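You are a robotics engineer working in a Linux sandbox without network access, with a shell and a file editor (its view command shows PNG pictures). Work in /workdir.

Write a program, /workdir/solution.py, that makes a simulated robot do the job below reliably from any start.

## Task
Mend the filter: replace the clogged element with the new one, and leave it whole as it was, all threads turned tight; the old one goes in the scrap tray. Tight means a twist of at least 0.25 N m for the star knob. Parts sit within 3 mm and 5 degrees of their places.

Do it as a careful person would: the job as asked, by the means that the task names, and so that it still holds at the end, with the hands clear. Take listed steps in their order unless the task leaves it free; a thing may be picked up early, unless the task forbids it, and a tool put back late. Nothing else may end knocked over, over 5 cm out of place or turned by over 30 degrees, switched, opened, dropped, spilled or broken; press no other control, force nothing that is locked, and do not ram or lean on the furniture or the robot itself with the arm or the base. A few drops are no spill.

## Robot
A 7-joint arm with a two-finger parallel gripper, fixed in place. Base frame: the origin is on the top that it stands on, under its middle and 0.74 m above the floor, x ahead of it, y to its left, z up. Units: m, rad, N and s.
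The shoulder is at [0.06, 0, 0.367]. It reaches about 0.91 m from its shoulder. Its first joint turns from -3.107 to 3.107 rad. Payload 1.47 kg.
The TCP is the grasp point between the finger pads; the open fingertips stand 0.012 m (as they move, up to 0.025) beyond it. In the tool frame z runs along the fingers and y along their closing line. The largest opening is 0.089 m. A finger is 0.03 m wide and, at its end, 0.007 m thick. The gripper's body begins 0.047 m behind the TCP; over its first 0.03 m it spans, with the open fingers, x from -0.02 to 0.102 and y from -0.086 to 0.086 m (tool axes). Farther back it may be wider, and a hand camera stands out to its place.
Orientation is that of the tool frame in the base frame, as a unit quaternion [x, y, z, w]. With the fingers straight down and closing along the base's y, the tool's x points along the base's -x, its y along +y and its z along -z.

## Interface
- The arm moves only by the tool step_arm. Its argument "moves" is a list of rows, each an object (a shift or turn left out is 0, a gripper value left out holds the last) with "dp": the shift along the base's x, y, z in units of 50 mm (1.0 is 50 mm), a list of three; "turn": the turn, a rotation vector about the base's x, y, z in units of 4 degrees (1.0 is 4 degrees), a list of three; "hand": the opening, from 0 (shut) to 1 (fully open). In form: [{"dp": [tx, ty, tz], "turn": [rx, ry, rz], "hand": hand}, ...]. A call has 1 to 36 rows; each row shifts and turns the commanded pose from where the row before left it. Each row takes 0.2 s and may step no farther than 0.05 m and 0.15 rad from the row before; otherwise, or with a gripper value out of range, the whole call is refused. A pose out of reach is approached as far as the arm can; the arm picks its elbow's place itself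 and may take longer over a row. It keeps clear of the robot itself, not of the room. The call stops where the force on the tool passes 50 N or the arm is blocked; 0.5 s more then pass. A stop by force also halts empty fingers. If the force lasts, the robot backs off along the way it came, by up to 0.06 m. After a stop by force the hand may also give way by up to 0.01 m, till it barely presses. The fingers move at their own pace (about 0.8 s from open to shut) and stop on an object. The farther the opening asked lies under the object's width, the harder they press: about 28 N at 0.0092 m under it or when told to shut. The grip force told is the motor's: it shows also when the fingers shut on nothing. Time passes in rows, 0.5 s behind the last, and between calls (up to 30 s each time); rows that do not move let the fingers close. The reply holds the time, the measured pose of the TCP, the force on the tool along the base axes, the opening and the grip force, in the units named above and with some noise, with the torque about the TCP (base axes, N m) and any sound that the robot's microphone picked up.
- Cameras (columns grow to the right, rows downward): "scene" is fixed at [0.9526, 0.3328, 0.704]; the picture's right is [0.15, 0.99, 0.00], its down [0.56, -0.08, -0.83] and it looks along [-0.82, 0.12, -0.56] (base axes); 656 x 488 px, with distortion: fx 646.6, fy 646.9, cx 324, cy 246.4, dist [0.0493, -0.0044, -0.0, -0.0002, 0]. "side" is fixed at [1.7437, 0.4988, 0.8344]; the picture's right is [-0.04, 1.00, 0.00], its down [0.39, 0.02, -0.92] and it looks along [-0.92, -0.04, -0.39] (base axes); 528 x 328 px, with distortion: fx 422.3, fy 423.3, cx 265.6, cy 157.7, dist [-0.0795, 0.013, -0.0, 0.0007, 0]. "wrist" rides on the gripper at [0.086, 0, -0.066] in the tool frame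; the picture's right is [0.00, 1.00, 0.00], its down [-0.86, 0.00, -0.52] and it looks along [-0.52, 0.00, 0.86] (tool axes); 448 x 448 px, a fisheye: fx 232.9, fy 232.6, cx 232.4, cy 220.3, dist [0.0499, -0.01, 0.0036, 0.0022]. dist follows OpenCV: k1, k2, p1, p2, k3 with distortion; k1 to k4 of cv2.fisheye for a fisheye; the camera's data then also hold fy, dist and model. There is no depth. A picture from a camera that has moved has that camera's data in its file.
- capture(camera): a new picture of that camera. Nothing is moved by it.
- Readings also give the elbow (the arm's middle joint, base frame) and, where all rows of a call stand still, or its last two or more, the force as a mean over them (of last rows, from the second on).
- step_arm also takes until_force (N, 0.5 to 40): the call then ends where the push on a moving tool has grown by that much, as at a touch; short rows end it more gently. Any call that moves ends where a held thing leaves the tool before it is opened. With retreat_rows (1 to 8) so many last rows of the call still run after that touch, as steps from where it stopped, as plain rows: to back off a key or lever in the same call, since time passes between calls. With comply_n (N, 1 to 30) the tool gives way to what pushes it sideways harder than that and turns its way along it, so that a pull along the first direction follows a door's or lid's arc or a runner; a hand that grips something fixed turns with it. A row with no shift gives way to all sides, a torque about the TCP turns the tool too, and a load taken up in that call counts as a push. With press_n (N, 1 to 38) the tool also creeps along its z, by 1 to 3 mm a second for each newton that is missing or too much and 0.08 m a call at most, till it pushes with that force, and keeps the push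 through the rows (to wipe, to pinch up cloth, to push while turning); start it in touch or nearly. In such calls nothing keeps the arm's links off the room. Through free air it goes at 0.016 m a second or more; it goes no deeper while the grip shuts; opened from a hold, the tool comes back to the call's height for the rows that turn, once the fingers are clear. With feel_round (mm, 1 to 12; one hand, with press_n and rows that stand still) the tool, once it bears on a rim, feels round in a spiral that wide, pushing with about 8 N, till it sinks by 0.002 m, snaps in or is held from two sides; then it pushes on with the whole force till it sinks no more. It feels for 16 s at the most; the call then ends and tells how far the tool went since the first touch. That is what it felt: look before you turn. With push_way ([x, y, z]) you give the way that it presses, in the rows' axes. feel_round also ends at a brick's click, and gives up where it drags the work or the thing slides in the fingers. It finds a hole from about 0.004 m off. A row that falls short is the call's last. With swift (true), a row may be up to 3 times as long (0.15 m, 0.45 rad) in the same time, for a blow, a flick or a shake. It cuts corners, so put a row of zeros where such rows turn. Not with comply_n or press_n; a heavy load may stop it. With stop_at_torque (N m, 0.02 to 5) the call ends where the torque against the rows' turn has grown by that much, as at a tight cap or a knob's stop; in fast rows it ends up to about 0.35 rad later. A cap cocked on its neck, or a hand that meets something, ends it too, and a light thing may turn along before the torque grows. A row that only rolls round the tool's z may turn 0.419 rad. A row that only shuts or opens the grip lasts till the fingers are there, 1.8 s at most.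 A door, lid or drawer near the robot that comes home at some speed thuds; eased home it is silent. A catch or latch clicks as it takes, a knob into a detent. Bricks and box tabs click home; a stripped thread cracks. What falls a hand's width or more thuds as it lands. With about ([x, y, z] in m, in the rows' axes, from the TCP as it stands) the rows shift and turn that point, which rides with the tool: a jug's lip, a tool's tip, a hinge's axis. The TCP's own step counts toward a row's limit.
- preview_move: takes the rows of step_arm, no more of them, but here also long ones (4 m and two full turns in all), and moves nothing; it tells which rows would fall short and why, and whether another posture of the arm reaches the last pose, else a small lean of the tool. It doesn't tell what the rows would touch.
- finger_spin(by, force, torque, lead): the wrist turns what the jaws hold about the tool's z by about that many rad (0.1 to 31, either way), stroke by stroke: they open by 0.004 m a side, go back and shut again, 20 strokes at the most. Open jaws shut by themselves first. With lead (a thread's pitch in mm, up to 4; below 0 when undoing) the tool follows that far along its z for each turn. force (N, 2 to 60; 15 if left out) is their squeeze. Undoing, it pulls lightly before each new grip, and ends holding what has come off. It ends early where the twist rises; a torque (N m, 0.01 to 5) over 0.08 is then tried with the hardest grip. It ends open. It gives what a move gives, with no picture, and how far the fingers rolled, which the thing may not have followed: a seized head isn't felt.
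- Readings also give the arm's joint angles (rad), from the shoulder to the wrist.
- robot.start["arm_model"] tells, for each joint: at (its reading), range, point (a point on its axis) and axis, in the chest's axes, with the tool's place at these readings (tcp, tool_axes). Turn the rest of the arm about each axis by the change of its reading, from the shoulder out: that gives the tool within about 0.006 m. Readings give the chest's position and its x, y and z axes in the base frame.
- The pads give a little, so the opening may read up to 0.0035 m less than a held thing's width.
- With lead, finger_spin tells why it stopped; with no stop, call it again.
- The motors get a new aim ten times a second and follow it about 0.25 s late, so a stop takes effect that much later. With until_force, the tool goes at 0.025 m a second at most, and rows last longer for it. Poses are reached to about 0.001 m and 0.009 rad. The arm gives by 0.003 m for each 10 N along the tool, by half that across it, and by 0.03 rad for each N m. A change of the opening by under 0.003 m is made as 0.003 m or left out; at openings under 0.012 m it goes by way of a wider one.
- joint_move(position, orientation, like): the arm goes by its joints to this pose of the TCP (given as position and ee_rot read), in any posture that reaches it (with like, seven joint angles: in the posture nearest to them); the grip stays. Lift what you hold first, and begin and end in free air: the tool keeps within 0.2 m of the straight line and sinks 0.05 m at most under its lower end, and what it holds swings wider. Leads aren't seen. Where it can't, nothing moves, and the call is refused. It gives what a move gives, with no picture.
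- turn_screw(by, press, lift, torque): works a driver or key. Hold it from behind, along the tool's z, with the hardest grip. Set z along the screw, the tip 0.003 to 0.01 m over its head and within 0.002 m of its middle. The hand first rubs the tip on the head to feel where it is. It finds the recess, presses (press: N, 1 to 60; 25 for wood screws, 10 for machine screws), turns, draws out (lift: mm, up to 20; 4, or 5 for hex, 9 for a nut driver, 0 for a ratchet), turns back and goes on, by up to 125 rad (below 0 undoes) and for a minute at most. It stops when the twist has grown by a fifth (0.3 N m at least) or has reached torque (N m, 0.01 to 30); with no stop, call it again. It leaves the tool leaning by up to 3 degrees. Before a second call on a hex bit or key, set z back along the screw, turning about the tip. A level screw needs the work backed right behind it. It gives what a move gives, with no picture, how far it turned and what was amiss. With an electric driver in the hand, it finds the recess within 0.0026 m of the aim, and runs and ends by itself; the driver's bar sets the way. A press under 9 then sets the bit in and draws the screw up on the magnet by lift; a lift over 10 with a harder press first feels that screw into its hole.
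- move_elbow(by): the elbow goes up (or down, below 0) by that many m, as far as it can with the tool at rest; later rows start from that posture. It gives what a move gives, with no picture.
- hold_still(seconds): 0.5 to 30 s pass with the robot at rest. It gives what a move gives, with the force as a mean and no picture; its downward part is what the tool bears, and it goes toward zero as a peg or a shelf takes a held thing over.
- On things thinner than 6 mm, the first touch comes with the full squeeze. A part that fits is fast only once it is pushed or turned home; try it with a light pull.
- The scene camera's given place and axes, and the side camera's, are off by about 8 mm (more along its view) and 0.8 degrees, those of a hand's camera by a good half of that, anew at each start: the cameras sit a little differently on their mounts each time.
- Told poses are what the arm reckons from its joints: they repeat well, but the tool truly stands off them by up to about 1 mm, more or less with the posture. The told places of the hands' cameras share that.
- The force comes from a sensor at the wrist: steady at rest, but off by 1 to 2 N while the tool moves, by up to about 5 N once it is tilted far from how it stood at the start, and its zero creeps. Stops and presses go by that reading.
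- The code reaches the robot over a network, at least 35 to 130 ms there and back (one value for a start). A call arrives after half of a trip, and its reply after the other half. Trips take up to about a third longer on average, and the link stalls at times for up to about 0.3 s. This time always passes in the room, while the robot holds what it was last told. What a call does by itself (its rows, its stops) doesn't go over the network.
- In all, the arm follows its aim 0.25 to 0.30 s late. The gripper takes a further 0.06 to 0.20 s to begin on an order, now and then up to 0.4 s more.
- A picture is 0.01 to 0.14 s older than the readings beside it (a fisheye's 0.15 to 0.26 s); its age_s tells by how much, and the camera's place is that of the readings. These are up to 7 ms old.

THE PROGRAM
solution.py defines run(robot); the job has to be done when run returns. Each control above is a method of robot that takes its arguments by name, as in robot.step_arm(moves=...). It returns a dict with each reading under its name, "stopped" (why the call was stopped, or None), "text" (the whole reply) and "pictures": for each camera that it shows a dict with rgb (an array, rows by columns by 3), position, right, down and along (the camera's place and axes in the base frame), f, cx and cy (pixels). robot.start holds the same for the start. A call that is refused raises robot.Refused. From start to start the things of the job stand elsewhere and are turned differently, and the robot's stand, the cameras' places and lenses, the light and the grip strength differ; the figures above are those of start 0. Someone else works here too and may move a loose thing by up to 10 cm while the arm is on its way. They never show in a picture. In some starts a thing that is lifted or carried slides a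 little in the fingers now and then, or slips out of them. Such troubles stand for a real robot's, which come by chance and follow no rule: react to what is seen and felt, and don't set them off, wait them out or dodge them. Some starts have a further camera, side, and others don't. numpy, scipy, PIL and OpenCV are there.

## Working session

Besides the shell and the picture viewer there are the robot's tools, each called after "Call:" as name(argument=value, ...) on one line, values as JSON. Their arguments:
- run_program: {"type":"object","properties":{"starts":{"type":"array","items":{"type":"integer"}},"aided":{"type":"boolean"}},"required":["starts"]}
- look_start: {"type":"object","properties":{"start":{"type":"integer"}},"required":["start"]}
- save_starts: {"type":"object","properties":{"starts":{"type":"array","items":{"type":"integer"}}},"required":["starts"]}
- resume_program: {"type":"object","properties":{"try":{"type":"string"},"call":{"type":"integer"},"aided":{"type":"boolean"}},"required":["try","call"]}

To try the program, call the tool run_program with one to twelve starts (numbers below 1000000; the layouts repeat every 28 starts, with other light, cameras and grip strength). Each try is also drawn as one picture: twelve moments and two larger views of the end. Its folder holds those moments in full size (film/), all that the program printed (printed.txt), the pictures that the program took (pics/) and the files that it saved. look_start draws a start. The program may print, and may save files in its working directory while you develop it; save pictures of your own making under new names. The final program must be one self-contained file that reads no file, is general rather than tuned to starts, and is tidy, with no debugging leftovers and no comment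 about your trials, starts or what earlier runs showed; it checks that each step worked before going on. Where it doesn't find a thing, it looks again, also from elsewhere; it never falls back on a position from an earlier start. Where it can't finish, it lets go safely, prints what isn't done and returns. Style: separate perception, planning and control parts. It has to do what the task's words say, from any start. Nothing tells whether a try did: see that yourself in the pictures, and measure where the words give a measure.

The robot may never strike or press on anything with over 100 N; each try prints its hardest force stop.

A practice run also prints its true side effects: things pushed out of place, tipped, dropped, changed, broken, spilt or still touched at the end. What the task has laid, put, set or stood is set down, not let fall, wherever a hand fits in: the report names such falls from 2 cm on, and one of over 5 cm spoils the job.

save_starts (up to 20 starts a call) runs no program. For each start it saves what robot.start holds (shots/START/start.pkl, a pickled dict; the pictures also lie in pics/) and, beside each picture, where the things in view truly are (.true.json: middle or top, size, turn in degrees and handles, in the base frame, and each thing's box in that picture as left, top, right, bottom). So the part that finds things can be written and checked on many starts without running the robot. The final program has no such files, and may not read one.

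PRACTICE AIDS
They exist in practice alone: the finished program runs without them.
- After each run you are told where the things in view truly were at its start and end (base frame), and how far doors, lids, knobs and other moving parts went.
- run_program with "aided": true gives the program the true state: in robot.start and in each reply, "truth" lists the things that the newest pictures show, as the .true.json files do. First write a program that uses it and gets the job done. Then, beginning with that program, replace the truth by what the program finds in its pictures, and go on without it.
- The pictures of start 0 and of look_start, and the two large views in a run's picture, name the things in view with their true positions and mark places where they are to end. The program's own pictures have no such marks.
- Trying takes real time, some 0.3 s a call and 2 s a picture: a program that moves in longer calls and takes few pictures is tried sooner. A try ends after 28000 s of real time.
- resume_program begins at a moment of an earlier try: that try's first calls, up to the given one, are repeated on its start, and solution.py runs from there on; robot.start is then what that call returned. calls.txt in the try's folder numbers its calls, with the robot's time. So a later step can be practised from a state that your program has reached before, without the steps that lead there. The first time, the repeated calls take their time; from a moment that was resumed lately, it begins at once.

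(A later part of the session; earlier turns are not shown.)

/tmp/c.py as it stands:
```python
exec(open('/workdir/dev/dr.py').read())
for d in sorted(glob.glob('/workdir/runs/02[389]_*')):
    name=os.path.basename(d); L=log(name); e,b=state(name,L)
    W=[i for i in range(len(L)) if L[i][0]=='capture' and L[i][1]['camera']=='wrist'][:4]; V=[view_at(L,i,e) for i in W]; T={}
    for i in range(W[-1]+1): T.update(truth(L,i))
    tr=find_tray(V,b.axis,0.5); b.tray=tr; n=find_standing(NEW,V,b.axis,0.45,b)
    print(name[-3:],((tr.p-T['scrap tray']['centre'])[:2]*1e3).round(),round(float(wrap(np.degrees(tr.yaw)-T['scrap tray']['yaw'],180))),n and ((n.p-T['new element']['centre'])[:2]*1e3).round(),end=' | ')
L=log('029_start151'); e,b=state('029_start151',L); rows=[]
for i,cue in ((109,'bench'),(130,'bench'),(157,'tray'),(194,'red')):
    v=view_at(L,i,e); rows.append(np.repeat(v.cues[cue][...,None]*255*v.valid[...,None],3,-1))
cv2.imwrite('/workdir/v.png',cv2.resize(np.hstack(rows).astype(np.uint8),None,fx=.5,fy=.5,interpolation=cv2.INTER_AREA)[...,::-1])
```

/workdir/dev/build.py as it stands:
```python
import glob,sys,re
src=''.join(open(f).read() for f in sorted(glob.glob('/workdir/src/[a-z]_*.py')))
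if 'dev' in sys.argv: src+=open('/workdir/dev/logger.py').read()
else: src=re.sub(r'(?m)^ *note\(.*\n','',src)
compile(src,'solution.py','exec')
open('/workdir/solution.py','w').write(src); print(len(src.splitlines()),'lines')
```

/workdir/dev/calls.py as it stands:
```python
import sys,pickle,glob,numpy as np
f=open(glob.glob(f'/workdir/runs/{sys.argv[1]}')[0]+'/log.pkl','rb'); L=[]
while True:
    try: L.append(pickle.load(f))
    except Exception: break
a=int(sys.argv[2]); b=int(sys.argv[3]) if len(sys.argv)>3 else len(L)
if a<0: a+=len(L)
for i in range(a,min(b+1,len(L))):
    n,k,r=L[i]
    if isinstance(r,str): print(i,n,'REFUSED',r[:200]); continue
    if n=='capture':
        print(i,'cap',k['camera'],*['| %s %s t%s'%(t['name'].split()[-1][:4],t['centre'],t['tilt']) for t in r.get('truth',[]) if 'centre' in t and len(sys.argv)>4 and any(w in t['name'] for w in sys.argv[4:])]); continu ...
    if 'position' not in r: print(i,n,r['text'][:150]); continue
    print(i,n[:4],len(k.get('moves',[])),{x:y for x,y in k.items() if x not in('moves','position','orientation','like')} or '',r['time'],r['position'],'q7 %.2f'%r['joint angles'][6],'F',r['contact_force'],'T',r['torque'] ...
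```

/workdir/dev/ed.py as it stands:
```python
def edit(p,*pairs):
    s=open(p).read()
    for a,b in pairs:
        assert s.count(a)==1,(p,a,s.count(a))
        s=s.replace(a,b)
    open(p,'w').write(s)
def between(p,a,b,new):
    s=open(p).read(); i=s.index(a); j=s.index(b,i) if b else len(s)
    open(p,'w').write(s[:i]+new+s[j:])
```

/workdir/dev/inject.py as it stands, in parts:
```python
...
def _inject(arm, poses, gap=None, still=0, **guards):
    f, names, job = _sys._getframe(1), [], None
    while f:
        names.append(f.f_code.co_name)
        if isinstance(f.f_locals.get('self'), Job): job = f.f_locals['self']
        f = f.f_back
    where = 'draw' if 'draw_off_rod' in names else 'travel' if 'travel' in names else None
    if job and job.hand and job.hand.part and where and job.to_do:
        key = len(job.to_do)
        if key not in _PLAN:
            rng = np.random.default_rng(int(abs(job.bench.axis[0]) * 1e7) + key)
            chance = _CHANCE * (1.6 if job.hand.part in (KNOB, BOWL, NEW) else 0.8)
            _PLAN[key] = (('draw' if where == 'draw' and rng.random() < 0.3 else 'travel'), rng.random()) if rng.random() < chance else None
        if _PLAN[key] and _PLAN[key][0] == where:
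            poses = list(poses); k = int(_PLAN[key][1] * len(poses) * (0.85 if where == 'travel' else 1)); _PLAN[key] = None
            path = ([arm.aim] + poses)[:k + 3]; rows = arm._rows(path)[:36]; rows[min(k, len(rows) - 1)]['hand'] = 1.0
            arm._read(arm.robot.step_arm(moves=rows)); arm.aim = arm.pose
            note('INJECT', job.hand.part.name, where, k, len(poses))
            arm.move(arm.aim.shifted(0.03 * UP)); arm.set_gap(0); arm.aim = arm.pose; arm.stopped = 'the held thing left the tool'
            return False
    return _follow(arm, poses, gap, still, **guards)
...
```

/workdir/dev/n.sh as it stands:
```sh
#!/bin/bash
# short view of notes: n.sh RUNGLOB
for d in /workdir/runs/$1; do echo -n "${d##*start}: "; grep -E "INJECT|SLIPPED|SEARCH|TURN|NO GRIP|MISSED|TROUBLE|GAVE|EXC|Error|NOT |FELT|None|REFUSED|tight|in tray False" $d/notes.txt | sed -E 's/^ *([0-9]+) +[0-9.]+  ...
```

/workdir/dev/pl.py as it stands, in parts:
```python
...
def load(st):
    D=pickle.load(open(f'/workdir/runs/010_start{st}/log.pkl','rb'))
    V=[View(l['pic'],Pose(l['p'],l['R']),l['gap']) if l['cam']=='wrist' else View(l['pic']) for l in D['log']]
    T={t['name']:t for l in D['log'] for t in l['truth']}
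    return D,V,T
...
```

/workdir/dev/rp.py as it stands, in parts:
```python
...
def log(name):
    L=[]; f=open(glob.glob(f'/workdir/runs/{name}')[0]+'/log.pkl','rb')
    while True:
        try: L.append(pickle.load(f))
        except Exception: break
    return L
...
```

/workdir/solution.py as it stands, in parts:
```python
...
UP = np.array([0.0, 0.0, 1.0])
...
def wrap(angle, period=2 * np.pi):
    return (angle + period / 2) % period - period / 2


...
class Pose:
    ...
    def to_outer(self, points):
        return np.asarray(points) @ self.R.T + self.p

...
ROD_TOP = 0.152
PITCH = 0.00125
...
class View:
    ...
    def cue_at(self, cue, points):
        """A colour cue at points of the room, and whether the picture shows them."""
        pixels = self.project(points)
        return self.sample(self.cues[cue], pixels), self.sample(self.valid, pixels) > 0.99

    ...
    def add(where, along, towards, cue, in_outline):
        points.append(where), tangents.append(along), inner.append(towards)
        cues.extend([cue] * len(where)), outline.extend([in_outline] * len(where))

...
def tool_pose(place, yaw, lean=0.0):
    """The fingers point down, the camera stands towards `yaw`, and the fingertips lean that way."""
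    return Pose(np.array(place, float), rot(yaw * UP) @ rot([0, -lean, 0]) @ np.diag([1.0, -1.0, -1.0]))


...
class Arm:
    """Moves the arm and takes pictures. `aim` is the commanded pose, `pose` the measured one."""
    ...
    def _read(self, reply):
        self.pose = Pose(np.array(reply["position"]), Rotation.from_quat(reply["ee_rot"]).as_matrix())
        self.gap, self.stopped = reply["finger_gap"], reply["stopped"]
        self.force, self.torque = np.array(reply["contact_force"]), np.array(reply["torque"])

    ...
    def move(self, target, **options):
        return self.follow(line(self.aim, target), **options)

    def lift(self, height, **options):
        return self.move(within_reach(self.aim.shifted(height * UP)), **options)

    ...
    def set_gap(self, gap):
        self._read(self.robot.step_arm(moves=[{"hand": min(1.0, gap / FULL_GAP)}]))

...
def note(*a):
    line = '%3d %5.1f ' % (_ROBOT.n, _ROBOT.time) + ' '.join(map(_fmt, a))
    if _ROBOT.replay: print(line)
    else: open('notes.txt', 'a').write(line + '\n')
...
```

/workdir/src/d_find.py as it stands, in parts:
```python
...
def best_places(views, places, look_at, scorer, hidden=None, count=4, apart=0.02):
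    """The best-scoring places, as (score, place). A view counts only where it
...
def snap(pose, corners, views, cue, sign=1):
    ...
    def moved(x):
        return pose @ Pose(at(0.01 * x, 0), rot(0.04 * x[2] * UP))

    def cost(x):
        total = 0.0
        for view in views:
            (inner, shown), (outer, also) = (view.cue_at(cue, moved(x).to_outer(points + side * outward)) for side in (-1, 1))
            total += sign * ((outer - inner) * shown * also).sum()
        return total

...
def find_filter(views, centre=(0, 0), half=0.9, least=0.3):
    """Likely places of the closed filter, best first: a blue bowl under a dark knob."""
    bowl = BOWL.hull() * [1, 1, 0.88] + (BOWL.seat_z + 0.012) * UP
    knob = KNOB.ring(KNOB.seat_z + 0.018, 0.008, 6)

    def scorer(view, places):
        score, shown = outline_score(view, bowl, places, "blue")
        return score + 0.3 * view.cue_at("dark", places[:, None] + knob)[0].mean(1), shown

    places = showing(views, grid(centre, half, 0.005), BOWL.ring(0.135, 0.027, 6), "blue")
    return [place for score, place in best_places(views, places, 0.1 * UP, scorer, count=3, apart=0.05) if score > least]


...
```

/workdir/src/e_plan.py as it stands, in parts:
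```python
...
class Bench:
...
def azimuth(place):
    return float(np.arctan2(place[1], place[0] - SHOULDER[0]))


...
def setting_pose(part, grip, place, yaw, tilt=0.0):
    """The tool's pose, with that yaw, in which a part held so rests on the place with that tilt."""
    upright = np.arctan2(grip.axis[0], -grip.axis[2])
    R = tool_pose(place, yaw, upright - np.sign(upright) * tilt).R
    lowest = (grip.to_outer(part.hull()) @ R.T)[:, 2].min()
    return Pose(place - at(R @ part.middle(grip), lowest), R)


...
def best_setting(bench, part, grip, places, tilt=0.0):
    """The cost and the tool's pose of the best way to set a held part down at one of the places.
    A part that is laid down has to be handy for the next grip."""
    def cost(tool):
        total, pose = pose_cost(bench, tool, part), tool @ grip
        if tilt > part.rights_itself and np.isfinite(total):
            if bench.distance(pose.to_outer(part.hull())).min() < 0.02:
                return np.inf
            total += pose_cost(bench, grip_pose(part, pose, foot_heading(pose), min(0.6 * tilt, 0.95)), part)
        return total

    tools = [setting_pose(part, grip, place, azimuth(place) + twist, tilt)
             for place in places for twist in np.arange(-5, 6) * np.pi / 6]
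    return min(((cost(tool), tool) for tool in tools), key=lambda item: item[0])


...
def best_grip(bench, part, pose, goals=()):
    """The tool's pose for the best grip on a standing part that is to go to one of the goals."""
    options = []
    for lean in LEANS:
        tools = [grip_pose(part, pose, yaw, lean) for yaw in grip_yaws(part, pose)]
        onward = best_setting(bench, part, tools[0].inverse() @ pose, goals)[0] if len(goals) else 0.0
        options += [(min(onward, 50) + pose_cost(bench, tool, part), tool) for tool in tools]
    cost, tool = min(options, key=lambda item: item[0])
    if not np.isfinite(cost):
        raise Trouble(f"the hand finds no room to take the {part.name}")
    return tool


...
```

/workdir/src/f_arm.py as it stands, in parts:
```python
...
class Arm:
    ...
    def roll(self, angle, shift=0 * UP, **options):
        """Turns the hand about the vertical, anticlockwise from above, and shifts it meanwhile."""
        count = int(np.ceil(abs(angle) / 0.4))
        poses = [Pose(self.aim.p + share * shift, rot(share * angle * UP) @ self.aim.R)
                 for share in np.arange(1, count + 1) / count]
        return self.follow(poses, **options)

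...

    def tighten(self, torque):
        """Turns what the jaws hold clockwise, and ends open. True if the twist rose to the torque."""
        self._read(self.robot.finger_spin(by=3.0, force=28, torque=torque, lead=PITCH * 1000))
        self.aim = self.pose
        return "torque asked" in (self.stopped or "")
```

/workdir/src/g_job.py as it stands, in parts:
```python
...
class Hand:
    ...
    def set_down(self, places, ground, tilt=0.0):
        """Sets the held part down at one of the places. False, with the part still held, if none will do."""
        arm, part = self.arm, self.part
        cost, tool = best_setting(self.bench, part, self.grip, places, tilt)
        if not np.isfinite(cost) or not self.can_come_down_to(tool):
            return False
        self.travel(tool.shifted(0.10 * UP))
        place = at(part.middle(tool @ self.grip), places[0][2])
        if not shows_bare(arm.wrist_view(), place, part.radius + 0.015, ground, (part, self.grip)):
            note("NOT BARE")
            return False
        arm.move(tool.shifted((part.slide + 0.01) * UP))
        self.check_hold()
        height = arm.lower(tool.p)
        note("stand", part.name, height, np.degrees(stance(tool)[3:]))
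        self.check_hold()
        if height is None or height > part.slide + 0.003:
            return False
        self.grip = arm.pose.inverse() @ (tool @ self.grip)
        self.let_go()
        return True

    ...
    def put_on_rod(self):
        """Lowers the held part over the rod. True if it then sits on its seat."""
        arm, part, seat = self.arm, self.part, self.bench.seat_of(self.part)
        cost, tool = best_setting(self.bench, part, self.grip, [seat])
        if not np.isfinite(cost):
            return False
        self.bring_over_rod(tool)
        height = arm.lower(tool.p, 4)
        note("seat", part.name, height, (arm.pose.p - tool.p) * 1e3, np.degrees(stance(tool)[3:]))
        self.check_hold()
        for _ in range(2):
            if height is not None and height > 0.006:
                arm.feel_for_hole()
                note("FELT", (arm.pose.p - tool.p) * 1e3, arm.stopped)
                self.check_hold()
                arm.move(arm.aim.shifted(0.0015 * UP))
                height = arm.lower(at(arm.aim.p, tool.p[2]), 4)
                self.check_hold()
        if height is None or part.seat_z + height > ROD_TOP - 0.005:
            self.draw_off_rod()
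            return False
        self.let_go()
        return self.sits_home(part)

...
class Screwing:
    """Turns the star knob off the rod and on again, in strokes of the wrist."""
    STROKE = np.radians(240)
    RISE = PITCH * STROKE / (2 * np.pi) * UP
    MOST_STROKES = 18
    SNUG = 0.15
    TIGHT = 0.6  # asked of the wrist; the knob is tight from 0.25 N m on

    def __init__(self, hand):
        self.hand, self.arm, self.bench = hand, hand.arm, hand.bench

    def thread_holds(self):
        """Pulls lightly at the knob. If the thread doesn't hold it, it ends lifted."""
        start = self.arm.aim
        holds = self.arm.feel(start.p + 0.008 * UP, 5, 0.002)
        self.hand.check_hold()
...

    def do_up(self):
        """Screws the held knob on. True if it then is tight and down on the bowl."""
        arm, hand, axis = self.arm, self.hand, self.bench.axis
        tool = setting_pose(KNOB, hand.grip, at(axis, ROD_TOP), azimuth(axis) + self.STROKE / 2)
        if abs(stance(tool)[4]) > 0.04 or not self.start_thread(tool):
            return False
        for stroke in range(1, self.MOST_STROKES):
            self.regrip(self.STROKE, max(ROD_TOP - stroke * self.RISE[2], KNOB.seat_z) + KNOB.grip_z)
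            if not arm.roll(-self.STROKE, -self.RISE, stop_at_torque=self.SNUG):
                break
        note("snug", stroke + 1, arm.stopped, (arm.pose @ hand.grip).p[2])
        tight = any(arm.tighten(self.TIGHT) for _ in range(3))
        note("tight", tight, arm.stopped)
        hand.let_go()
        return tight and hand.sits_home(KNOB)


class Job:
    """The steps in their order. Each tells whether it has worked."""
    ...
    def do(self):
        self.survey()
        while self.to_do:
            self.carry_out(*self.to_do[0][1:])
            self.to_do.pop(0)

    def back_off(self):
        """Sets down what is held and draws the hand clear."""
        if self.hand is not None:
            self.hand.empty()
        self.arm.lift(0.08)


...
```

```bash
cd /workdir; dev/n.sh '031*' 110; python3 dev/slides.py '031*' | cut -c1-250; grep -h -E "tight|snug|probe star" runs/031_*/notes.txt | cut -c1-190 | head -12; python3 - <<'E'
exec(open('/workdir/dev/rp.py').read())
L=log('031_start161')
for i,(n,k,r) in enumerate(L):
    if n=='finger_spin': print(i,k,r['text']); print(L[i-1][2]['text'])
E
```

```text
160: 90 SLIPPED bowl [0.5592 -0.3057 0.1064]|100 SEARCH bowl t89|101 TURN bowl [89.42 8.59] [3.13 30] r0.51 pinch 0.052|122 SEARCH bowl t0|184 FELT [-1.33 0.11 -0.52] stopped in row 3: it sank and bears again, or is held from two sides; the commande|203 FELT [-0.92 0.31 -2.22] None|262 tight True |
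161: 228 tight True |
162: 190 NOT CAUGHT|236 tight True |
163: 234 tight True |
164: 135 SLIPPED new [0.7324 -0.4124 0.2227]|145 SEARCH new t0|247 tight True |
165: 228 tight True |
166: 171 FELT [-0.95 -1.26 -0.41] stopped in row 3: it sank and bears again, or is held from two sides; the command|186 MISSED knob 00|187 NO GRIP knob [0.2381 -0.1238 -0.1000]|197 SEARCH knob t0|248 tight True |
167: 87 SLIPPED bowl [0.3865 0.3103 0.1859]|97 SEARCH bowl t91|98 TURN bowl [91.12 0] [15.56 35] r0.34 pinch 0.066|137 SEARCH bowl t0|190 look new None [000 000]|200 SEARCH new t0|302 tight True |
168: 228 tight True |
169: 228 tight True |
170: 228 tight True |
171: 147 look cap None [15 0]|157 SEARCH cap t0|242 tight True |
031_start160 89:bowlf FELL from [ 561. -305.   94.] to [ 490. -261.   40.] tilt 77 tcp [ 559. -305.  106.] | 90:bowlf MOVED [ 13.  -9. -11.] tilt 90 tcp-dist 0.11 | 106:bowlf slid [-1.2 -0.6  1.3] tilt 9 z0.15 | 219:knobs slid [ 0.4  2.1 -0.7] tilt 1
031_start161 
031_start162 188:knobs slid [ 0.  -0.  -0.2] tilt 3 z0.17
031_start163 191:knobs slid [-0.5  1.3  2.1] tilt 0 z0.18 | 195:knobs slid [-1.9 -0.5 -0.5] tilt 0 z0.16
031_start164 134:elemn FELL from [ 736. -413.   40.] to [ 738. -413.   40.] tilt 0 tcp [ 732. -412.  223.] | 153:elemn slid [-4.1 -0.3  3.9] tilt 2 z0.22
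031_start165 
031_start166 22:knobs slid [ 2.2 -1.  -0.2] tilt 0 z0.16 | 28:knobs slid [ 2.2 -1.2 -0.2] tilt 0 z0.16 | 34:knobs slid [ 2.6 -1.2 -0. ] tilt 0 z0.16 | 40:knobs slid [ 2.4 -1.4 -0.2] tilt 0 z0.16 | 46:knobs slid [ 2.1 -1.4  1. ] tilt 0 z0.16 | 52:knob
031_start167 22:knobs slid [-2.2  0.7 -0.3] tilt 0 z0.16 | 28:knobs slid [-2.3  0.6 -0.1] tilt 0 z0.16 | 34:knobs slid [-2.1  0.6 -0.2] tilt 0 z0.16 | 40:knobs slid [-2.5  0.6 -0.5] tilt 0 z0.16 | 46:knobs slid [-2.6  1.   1.1] tilt 0 z0.16 | 52:knob
031_start168 
031_start169 22:knobs slid [-2.   0.   0.1] tilt 0 z0.16 | 28:knobs slid [-2.   0.1  0.1] tilt 0 z0.16 | 40:knobs slid [-1.9  0.2 -0. ] tilt 0 z0.16 | 46:knobs slid [-2.1  0.2  1. ] tilt 0 z0.16 | 52:knobs slid [-2.1 -0.   0.1] tilt 0 z0.16 | 58:knob
031_start170 74:knobs slid [-0.3  0.4  2.1] tilt 0 z0.11 | 170:bowlf slid [-0.3  0.6  5.2] tilt 0 z0.09 | 188:knobs slid [1.  0.4 0.6] tilt 4 z0.17 | 189:knobs slid [ 0.7 -0.4  0.8] tilt 0 z0.16
031_start171 146:capb MOVED [-32. -52.   0.] tilt 0 tcp-dist 0.07 | 148:capb MOVED [-14. -22.   0.] tilt 0 tcp-dist 0.33
261 505.5 snug 10 stopped in row 2: the torque grew by the amount asked; the commanded pose is now the measured one 0.142
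262 518.4 tight True the twist at the wrist rose to the torque asked for
267 528.0 probe star knob -0.200
227 437.4 snug 10 stopped in row 2: the torque grew by the amount asked; the commanded pose is now the measured one 0.143
228 450.7 tight True the twist at the wrist rose to the torque asked for
233 460.5 probe star knob 0.300
235 437.8 snug 10 stopped in row 2: the torque grew by the amount asked; the commanded pose is now the measured one 0.143
236 450.4 tight True the twist at the wrist rose to the torque asked for
241 460.0 probe star knob 0.900
233 442.7 snug 10 stopped in row 11: the torque grew by the amount asked; the commanded pose is now the measured one 0.143
234 464.2 tight True the twist at the wrist rose to the torque asked for
239 473.3 probe star knob 0.100
228 {'by': 3.0, 'force': 28, 'torque': 0.6, 'lead': 1.25} time: 450.7
position: [0.5504, 0.2301, 0.1712]
ee_rot: [0.558, 0.83, 0.0, 0.001]
contact_force: [-0.5, -0.5, 0.0]
mean force: [-0.51, -0.3, 0.0]
torque: [0.08, -0.08, 0.01]
finger_gap: 0.0573
grasp_force: 0.1
joint angles: [0.866, 0.483, -0.464, 1.929, 0.293, 0.794, -1.719]
elbow: [0.193, 0.12, 0.6049]
chest position: [-0.0, -0.0002, 0.367]
chest axes: [[1.0, 0.0, 0.0], [0.0, 1.0, 0.0], [0.0, 0.0, 1.0]]
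fingers rolled: 0.157
strokes: 2
stopped: the twist at the wrist rose to the torque asked for
time: 437.4
position: [0.5507, 0.2295, 0.1718]
ee_rot: [0.374, 0.927, 0.0, 0.001]
contact_force: [-0.8, -0.5, 1.0]
torque: [-0.1, -0.06, -0.09]
finger_gap: 0.0384
grasp_force: 28.4
joint angles: [0.827, 0.473, -0.422, 1.93, 0.265, 0.789, -2.117]
elbow: [0.1951, 0.1151, 0.6059]
joints allow a turn about the tool's z of: [5.585, -1.047]
chest position: [-0.0, -0.0002, 0.367]
chest axes: [[1.0, 0.0001, 0.0], [-0.0001, 1.0, 0.0], [0.0, 0.0, 1.0]]
stopped in row 2: the torque grew by the amount asked; the commanded pose is now the measured one
```

View /workdir/runs/031_start167/film.png

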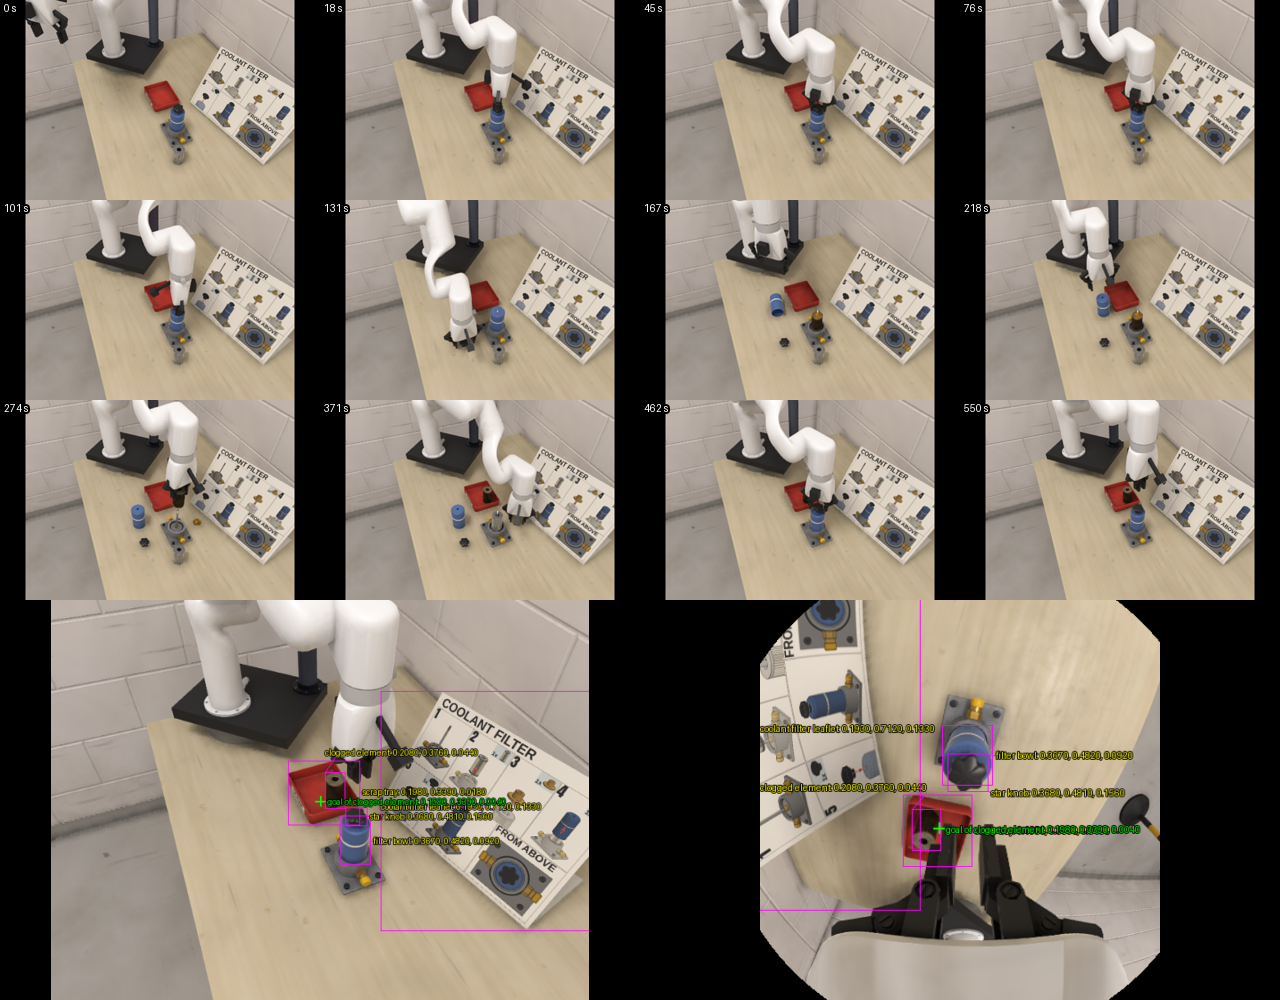

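```bash
cd /workdir && python3 dev/build.py dev && cat >> solution.py <<'E'

def run(robot):
    arm = Arm.__new__(Arm); arm.robot = robot; arm._read(robot.start); arm.aim = arm.pose
    def yaw(rep): return [t['yaw'] for t in rep.get('truth', []) if t['name'] == 'star knob']
    robot.capture(camera='wrist')
    y0 = arm.pose.yaw; t0 = arm.torque[2]
    arm.set_gap(0); print('gap', arm.gap, 'T0', t0, arm.torque[2])
    for way, n in ((-1, 9), (1, 22)):
        for i in range(n):
            rep = robot.step_arm(moves=[{'turn': [0, 0, way * 0.5]}]); arm._read(rep)
            print('%.0f:%.2f%s' % (np.degrees(wrap(arm.pose.yaw - y0)), arm.torque[2], yaw(rep)), end=' ')
        print()
E
```

```text
1687 lines
```

Call:
resume_program(try="runs/031_start161", call=228, aided=true)

```text
start 161: the program ran to its end; ended at 480 s after 33 calls; force stops 0; side effects: cf knob is still touched; picture: runs/032_start161/film.png
truly, at the start (base frame, m): new element middle [0.71, 0.211, 0.04], turned 139.0 degrees; filter bowl middle [0.55, 0.23, 0.092], turned 0.0 degrees; star knob middle [0.55, 0.23, 0.156], turned 0.0 degrees; scrap tray top [0.33, 0.25, 0.004], turned 0.0 degrees; scrap tray middle [0.33, 0.25, 0.018], turned 0.0 degrees
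truly, at the end (base frame, m): new element middle [0.55, 0.229, 0.08], turned 147.0 degrees; filter bowl middle [0.55, 0.23, 0.092], turned -14.0 degrees; star knob middle [0.55, 0.23, 0.156], turned -1.0 degrees; clogged element middle [0.336, 0.25, 0.044], turned 47.0 degrees; scrap tray top [0.33, 0.25, 0.004], turned 0.0 degrees; scrap tray middle [0.33, 0.25, 0.018], turned 0.0 degrees; coolant filter leaflet middle [0.429, 0.554, 0.133], turned -16.0 degrees
gap 0.0384 T0 0.01 -0.06
-1:0.59[-24.0] -2:0.73[-24.0] -4:0.65[-26.0] -6:0.69[-27.0] -9:0.74[-28.0] -10:0.79[-29.0] -12:0.80[-30.0] -14:0.72[-31.0] -16:0.83[-31.0] 
-16:-0.26[-31.0] -15:-0.43[-31.0] -12:-0.17[-30.0] -11:-0.34[-30.0] -9:-0.50[-30.0] -7:-0.64[-30.0] -5:-0.65[-29.0] -3:-0.58[-28.0] -1:-0.53[-26.0] 1:-0.47[-24.0] 3:-0.43[-23.0] 5:-0.37[-21.0] 7:-0.51[-19.0] 10:-0.37[-17.0] 11:-0.27[-15.0] 14:-0.19[-13.0] 16:-0.32[-11.0] 18:-0.32[-9.0] 20:-0.16[-7.0] 22:-0.15[-5.0] 24:-0.12[-3.0] 26:-0.10[-1.0]
```

```bash
cd /workdir && python3 - <<'E'
exec(open('/workdir/dev/rp.py').read())
import os,re
for d in sorted(glob.glob('/workdir/runs/02[389]_*')+glob.glob('/workdir/runs/031_*')):
    L=log(os.path.basename(d))
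    for i,(n,k,r) in enumerate(L):
        if n=='finger_spin': print(d[-3:],'q7 %.2f->%.2f'%(L[i-1][2]['joint angles'][6],r['joint angles'][6]),re.findall(r'rolled: (\S+)|strokes: (\d+)',r['text']),r['finger_gap'],r['position'][2],L[i-1][2]['grasp_force'],(r['stopped'] or '')[:30],[t['yaw'] for j in (i-1,i) for t in L[j][2].get('truth',[]) if t['name']=='star knob'])
E
```

```text
112 q7 -1.62->-1.24 [('0.157', ''), ('', '2')] 0.0572 0.1713 28.1 the twist at the wrist rose to [43.0, 20.0]
113 q7 -1.91->-1.54 [('0.157', ''), ('', '2')] 0.0572 0.1716 27.8 the twist at the wrist rose to [-96.0, -118.0]
115 q7 -1.78->-1.43 [('0.175', ''), ('', '2')] 0.0571 0.1707 27.3 the twist at the wrist rose to [14.0, -9.0]
116 q7 -1.83->-1.47 [('0.175', ''), ('', '2')] 0.0573 0.1715 27.8 the twist at the wrist rose to [-99.0, -121.0]
117 q7 -1.99->-1.59 [('0.175', ''), ('', '2')] 0.0573 0.1707 27.5 the twist at the wrist rose to [-57.0, -81.0]
119 q7 -0.61->-0.24 [('0.157', ''), ('', '2')] 0.0571 0.1713 27.3 the twist at the wrist rose to [-134.0, -155.0]
121 q7 -1.62->-1.25 [('0.175', ''), ('', '2')] 0.0571 0.1704 27.7 the twist at the wrist rose to [127.0, 103.0]
122 q7 -1.65->-1.18 [('0.349', ''), ('', '2')] 0.0571 0.1703 27.7 the twist at the wrist rose to [23.0, -6.0]
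123 q7 -1.62->-1.17 [('0.332', ''), ('', '2')] 0.0572 0.1706 28.0 the twist at the wrist rose to [-107.0, -135.0]
142 q7 -2.14->-1.71 [('0.175', ''), ('', '2')] 0.0573 0.1715 27.9 the twist at the wrist rose to [-41.0, -67.0]
145 q7 -1.82->-1.44 [('0.157', ''), ('', '2')] 0.0572 0.1711 27.7 the twist at the wrist rose to [-58.0, -81.0]
146 q7 -2.15->-1.77 [('0.157', ''), ('', '2')] 0.0571 0.1707 27.8 the twist at the wrist rose to [-44.0, -68.0]
153 q7 -1.65->-1.31 [('0.157', ''), ('', '2')] 0.0571 0.1711 28.1 the twist at the wrist rose to [-66.0, -86.0]
154 q7 -1.62->-1.27 [('0.175', ''), ('', '2')] 0.0571 0.1716 27.5 the twist at the wrist rose to [165.0, 143.0]
155 q7 -2.27->-1.92 [('0.175', ''), ('', '2')] 0.0574 0.1715 27.9 the twist at the wrist rose to [-129.0, -151.0]
160 q7 -1.50->-1.13 [('0.175', ''), ('', '2')] 0.0572 0.1709 27.6 the twist at the wrist rose to [-44.0, -68.0]
161 q7 -2.12->-1.72 [('0.157', ''), ('', '2')] 0.0573 0.1712 28.4 the twist at the wrist rose to [0.0, -24.0]
162 q7 -1.57->-1.24 [('0.175', ''), ('', '2')] 0.0572 0.1713 27.7 the twist at the wrist rose to [-103.0, -124.0]
163 q7 1.16->1.09 [('0.384', ''), ('', '3')] 0.0572 0.171 28.3 the twist at the wrist rose to [84.0, 55.0]
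164 q7 -1.84->-1.46 [('0.175', ''), ('', '2')] 0.0572 0.1709 27.8 the twist at the wrist rose to [-48.0, -71.0]
165 q7 -1.41->-1.04 [('0.175', ''), ('', '2')] 0.0574 0.1714 27.2 the twist at the wrist rose to [-51.0, -75.0]
166 q7 -1.75->-1.39 [('0.175', ''), ('', '2')] 0.0573 0.1706 27.4 the twist at the wrist rose to [22.0, 1.0]
167 q7 -1.66->-1.32 [('0.175', ''), ('', '2')] 0.0572 0.1707 27.7 the twist at the wrist rose to [33.0, 11.0]
168 q7 -2.02->-1.66 [('0.175', ''), ('', '2')] 0.0573 0.1711 27.2 the twist at the wrist rose to [42.0, 21.0]
169 q7 -2.08->-1.74 [('0.157', ''), ('', '2')] 0.0571 0.1702 27.7 the twist at the wrist rose to [-99.0, -121.0]
170 q7 -1.60->-1.27 [('0.157', ''), ('', '2')] 0.0572 0.1714 27.7 the twist at the wrist rose to [-128.0, -149.0]
171 q7 -1.77->-1.40 [('0.175', ''), ('', '2')] 0.0573 0.1708 28.0 the twist at the wrist rose to [-16.0, -38.0]
```

```bash
cd /workdir && sed -n 3,60p runs/029_start156/notes.txt | grep -v look | cut -c1-120; python3 dev/slides.py '029*156' | tr '|' '\n' | cut -c1-140; ls runs/029_start156; python3 dev/calls.py '029*156' 213 222 cap | cut -c1-170
```

```text
 77 125.5 undone 10 0.038 [-0.4213 0.7682 0.0000]
 84 137.9 stand star knob -0.001 [-0.0020 0.0524]
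 96 164.3 stand filter bowl -0.000 [0.0073 -0.0302]
104 178.0 INJECT brass cap travel 2 8
107 181.2 SLIPPED brass cap [0.5682 -0.1260 0.2313]
116 193.1 SEARCH brass cap [0.5625 -0.1534 0.0095] 0.000
129 214.6 stand brass cap -0.000 [-0.0013 0.2604]
141 241.4 stand clogged element -0.000 [0.0031 0.3314]
152 256.4 in tray True [30.08 -15.44 4.00]
160 271.9 INJECT new element travel 1 11
163 275.1 SLIPPED new element [0.3088 -0.1623 0.2135]
172 287.0 SEARCH new element [0.3000 -0.1578 0.0400] 0.000
183 321.9 seat new element 0.000 [0.1767 -0.4893 0.1713] [-0.0035 0.1426]
188 330.5 probe new element 0.700
197 343.0 INJECT brass cap travel 4 10
200 346.5 SLIPPED brass cap [0.5671 -0.1255 0.2306]
209 358.2 SEARCH brass cap [0.5808 -0.0723 0.0095] 0.000
220 382.3 seat brass cap -0.000 [0.7536 -0.0906 -0.2075] [-0.0002 -0.1123]
225 389.9 probe brass cap 0.500
234 401.8 INJECT filter bowl travel 4 11
237 404.9 SLIPPED filter bowl [0.4837 -0.1310 0.3153]
256 435.6 SEARCH filter bowl [0.3135 -0.1197 0.0290] 90.022
257 435.6 TURN filter bowl [90.02 0.00] [-72.28 25.00] r0.27 pinch 0.080
266 460.9 stand filter bowl 0.002 [-29.71 -64.99]
278 478.7 SEARCH filter bowl [0.4700 -0.1002 0.0520] 0.000
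289 507.3 seat filter bowl -0.000 [0.8294 0.0912 -0.3070] [-0.0007 -0.1137]
294 515.0 probe filter bowl 0.700
303 528.3 INJECT star knob travel 10 24
306 531.4 SLIPPED star knob [0.5741 -0.2063 0.2412]
315 544.3 SEARCH star knob None None
325 566.1 SEARCH star knob None None
335 587.1 SEARCH star knob None None
345 612.9 SEARCH star knob None None
345 612.9 GAVE UP the star knob was not found
029_start156 235:bowlf MOVED [-37.  45. -18.] tilt 90 tcp-dist 0.30 
 236:bowlf MOVED [-39.  45.   0.] tilt 90 tcp-dist 0.32 
 262:bowlf slid [-0.8 -0.   1.2] tilt 0 z0.15 
 304:knobs MOVED [-310. -280.  -62.] tilt 178 tcp-dist 0.95
calls.txt
film
film.png
log.pkl
notes.txt
pics
printed.txt
solution.py
213 cap wrist | cap [0.58, -0.071, 0.01] t0
214 step 1  369.5 [0.5817, -0.0723, 0.0657] q7 0.49 F [0.0, 0.2, -0.3] T -0.01 0.0481 0.0 
215 step 8 {'until_force': 4} 371.7 [0.5813, -0.0717, 0.0311] q7 0.51 F [0.0, 0.3, -0.2] T -0.01 0.0481 0.2 
216 step 1  373.1 [0.5816, -0.0721, 0.0309] q7 0.51 F [0.1, 0.1, 0.0] T -0.01 0.0197 27.7 
217 step 12  376.1 [0.5096, -0.2687, 0.2012] q7 0.09 F [0.0, 0.0, -1.1] T 0.0 0.0197 27.7 
218 step 1  376.9 [0.5097, -0.2686, 0.2013] q7 0.09 F [0.0, 0.0, -1.1] T 0.01 0.0197 27.7 
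219 step 9 {'until_force': 4} 379.3 [0.5106, -0.2691, 0.1576] q7 0.11 F [0.4, -0.3, -0.8] T 0.0 0.0197 27.9 
220 step 17 {'until_force': 4} 382.3 [0.5107, -0.2689, 0.1507] q7 0.11 F [-0.1, 0.3, 0.3] T 0.0 0.0197 27.8 stopped in row 12: the force on the tool chan
221 step 1  383.5 [0.5107, -0.2689, 0.1506] q7 0.11 F [0.0, 0.0, -0.2] T 0.0 0.0481 0.0 
222 step 3  384.6 [0.5105, -0.2684, 0.1834] q7 0.09 F [-0.2, 0.1, -0.3] T -0.01 0.0481 0.1 
```

```bash
cd /workdir && cat > /tmp/e.py <<'E'
exec(open('/workdir/dev/ed.py').read())
edit('src/f_arm.py',
('''    def tighten(self, torque):
        """Turns what the jaws hold clockwise, and ends open. True if the twist rose to the torque."""
        self._read(self.robot.finger_spin(by=3.0, force=28, torque=torque, lead=PITCH * 1000))
        self.aim = self.pose
        return "torque asked" in (self.stopped or "")
''','''    def spin_home(self, torque):
        """Turns what the jaws hold clockwise till the twist rises to the torque, and ends open."""
        self._read(self.robot.finger_spin(by=3.0, force=28, torque=torque, lead=PITCH * 1000))
        self.aim = self.pose
'''))
edit('src/g_job.py',
('''    SNUG = 0.15
    TIGHT = 0.6  # asked of the wrist; the knob is tight from 0.25 N m on
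''','''    SNUG, TIGHT, ASKED = 0.15, 0.35, 0.6  # N m; TIGHT is the task's 0.25 with room for the sensor's noise
'''),
('''    def do_up(self):
''','''    def tighten(self):
        """Tightens the knob, then grips it afresh and measures the twist that it bears. True if that is enough."""
        arm = self.arm
        arm.spin_home(self.ASKED)
        idle = arm.torque[2]
        arm.set_gap(0)
        arm.roll(-np.radians(4), still=2)
        twist = arm.torque[2] - idle
        note("twist", twist)
        print(f"The star knob bears a twist of {twist:.2f} N m.")
        return twist > self.TIGHT

    def do_up(self):
'''),
('tight = any(arm.tighten(self.TIGHT) for _ in range(3))','tight = any(self.tighten() for _ in range(3))'),
('if height is None or part.seat_z + height > ROD_TOP - 0.005:','if height is None or height > part.slide + 0.003:'))
between('src/g_job.py','def run(robot):',None,'''def run(robot):
    job = Job(robot)
    try:
        job.do()
        print("The filter is mended.")
    except (Trouble, robot.Refused) as reason:
        note("GAVE UP", reason)
        print(f"Stopped, since {reason}. Not done: " + "; ".join(words for words, _, _ in job.to_do) + ".")
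    finally:
        with suppress(robot.Refused):
            job.back_off()
''')
edit('src/e_plan.py',
('''    """The cost and the tool's pose of the best way to set a held part down at one of the places.
    A part that is laid down has to be handy for the next grip."""
''','''    """The cost and the tool's pose of the best way to set a held part down at the first of the places,
    or else at another. A part that is laid down has to be handy for the next grip."""
'''),
('''    tools = [setting_pose(part, grip, place, azimuth(place) + twist, tilt)
             for place in places for twist in np.arange(-5, 6) * np.pi / 6]
    return min(((cost(tool), tool) for tool in tools), key=lambda item: item[0])
''','''    options = []
    for place, twist in product(places, np.arange(-5, 6) * np.pi / 6):
        tool = setting_pose(part, grip, place, azimuth(place) + twist, tilt)
        options.append((cost(tool) + 20 * np.linalg.norm(place - places[0]), tool))
    return min(options, key=lambda item: item[0])
'''))
E
python3 /tmp/e.py; python3 dev/build.py; awk 'length>120{print FILENAME": "FNR": "length}' solution.py; python3 - <<'E'
import ast,re
s=open('/workdir/solution.py').read(); t=ast.parse(s)
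names=set()
for n in ast.walk(t):
    if isinstance(n,(ast.FunctionDef,ast.ClassDef)): names.add(n.name)
    elif isinstance(n,ast.Name) and isinstance(n.ctx,ast.Store): names.add(n.id)
    elif isinstance(n,ast.alias): names.add(n.asname or n.name)
    elif isinstance(n,ast.Attribute) and isinstance(n.ctx,ast.Store): names.add(n.attr)
    elif isinstance(n,ast.arg): names.add(n.arg)
print([n for n in names if len(re.findall(r'\b'+n+r'\b',s))<2])
for f in ast.walk(t):
    if isinstance(f,ast.FunctionDef):
        loads={n.id for n in ast.walk(f) if isinstance(n,ast.Name) and isinstance(n.ctx,ast.Load)}
        st={n.id for n in ast.walk(f) if isinstance(n,ast.Name) and isinstance(n.ctx,ast.Store)}|{a.arg for a in f.args.args}
        if st-loads-{'_','self'}: print(f.name,st-loads-{'_','self'})
exec(open('/workdir/dev/rp.py').read())
import os
S=set()
for d in glob.glob('/workdir/runs/0[23]*_start*/log.pkl'):
    r=pickle.load(open(d,'rb'))[2]
    if 'arm_model' in r: S.add((tuple(np.round(r['chest position'],2)+0),tuple(r['arm_model']['point'][0]),tuple(sorted(r['pictures']))))
print(S)
E
```

```text
1638 lines
solution.py: 558: 126
solution.py: 576: 121
['run', '__matmul__', '__hash__', '__eq__']
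{((np.float64(0.0), np.float64(0.0), np.float64(0.37)), (0.06, 0.0, 0.0), ('scene', 'side', 'wrist')), ((np.float64(0.0), np.float64(0.0), np.float64(0.37)), (0.06, 0.0, 0.0), ())}
```

```bash
cd /workdir && cat > /tmp/e.py <<'E'
exec(open('/workdir/dev/ed.py').read())
edit('src/d_find.py',
('''        total = 0.0
        for view in views:
            (inner, shown), (outer, also) = (view.cue_at(cue, moved(x).to_outer(points + side * outward)) for side in (-1, 1))
''','''        total, sides = 0.0, moved(x).to_outer([points - outward, points + outward])
        for view in views:
            (inner, outer), (shown, also) = view.cue_at(cue, sides)
'''),
('''    return [place for score, place in best_places(views, places, 0.1 * UP, scorer, count=3, apart=0.05) if score > least]
''','''    found = best_places(views, places, 0.1 * UP, scorer, count=3, apart=0.05)
    return [place for score, place in found if score > least]
'''))
E
python3 /tmp/e.py; python3 dev/build.py; awk 'length>120{print FILENAME": "FNR": "length}' solution.py; sed -i 's/^for d in sorted(glob.glob(.*$/for d in sorted(glob.glob("\/workdir\/runs\/031_*")):/; /^L=log(.029_start151/,$d' /tmp/c.py; python3 /tmp/c.py; echo; ls -d shots/*/ | wc -l; for d in shots/*/; do ls $d/pics 2>/dev/null | grep -c 'side.png'; done | sort | uniq -c; python3 dev/build.py dev && cat >> solution.py <<'E'

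def run(robot):
    arm = Arm.__new__(Arm); arm.robot = robot; arm._read(robot.start); arm.aim = arm.pose
    arm.lift(0.08); p = arm.aim.p
    for lean in (0.02, 0.04, 0.08, 0.2):
        arm.move(tool_pose(p, azimuth(p), lean))
        try: print(lean, arm.roll(np.radians(68), 0.001 * UP))
        except robot.Refused as e: print(lean, e)
E
```

```text
1639 lines
160 [ 2. -1.] -1 [-2. -2.] | 161 [ 6. -0.] 0 [1. 0.] | 162 [ 3. -2.] 0 [2. 1.] | 163 [3. 2.] 0 [-1.  1.] | 164 [ 4. -3.] 0 [-1. -2.] | 165 [ 3. -2.] 0 [-1.  0.] | 166 [2. 3.] 0 [0. 0.] | 167 [-3.  5.] -1 [-1. -3.] | 168 [3. 2.] 0 [0. 1.] | 169 [ 3. -3.] 0 [2. 1.] | 170 [-0. -3.] 0 [-1. -1.] | 171 [3. 1.] 0 [-2. -1.] | 
28
     28 1
1700 lines
```

Call:
resume_program(try="runs/031_start161", call=228, aided=true)

```text
start 161: the program ran to its end; ended at 467 s after 9 calls; force stops 0; side effects: none; picture: runs/033_start161/film.png
truly, at the start (base frame, m): new element middle [0.71, 0.211, 0.04], turned 139.0 degrees; filter bowl middle [0.55, 0.23, 0.092], turned 0.0 degrees; star knob middle [0.55, 0.23, 0.156], turned 0.0 degrees; scrap tray top [0.33, 0.25, 0.004], turned 0.0 degrees; scrap tray middle [0.33, 0.25, 0.018], turned 0.0 degrees
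truly, at the end (base frame, m): filter bowl middle [0.55, 0.23, 0.092], turned -15.0 degrees; star knob middle [0.55, 0.23, 0.156], turned -24.0 degrees; clogged element middle [0.336, 0.25, 0.044], turned 47.0 degrees; scrap tray top [0.33, 0.25, 0.004], turned 0.0 degrees; scrap tray middle [0.33, 0.25, 0.018], turned 0.0 degrees; coolant filter leaflet middle [0.429, 0.554, 0.133], turned -16.0 degrees
0.02 True
0.04 True
0.08 True
0.2 True
```

```bash
cd /workdir && sed -i 's/(1.6 if job.hand.part in (KNOB, BOWL, NEW) else 0.8)/(2.0 if job.hand.part in (NEW, OLD) else 1.0)/' dev/inject.py && python3 dev/build.py dev && cat dev/inject.py >> solution.py
```

```text
1700 lines
```

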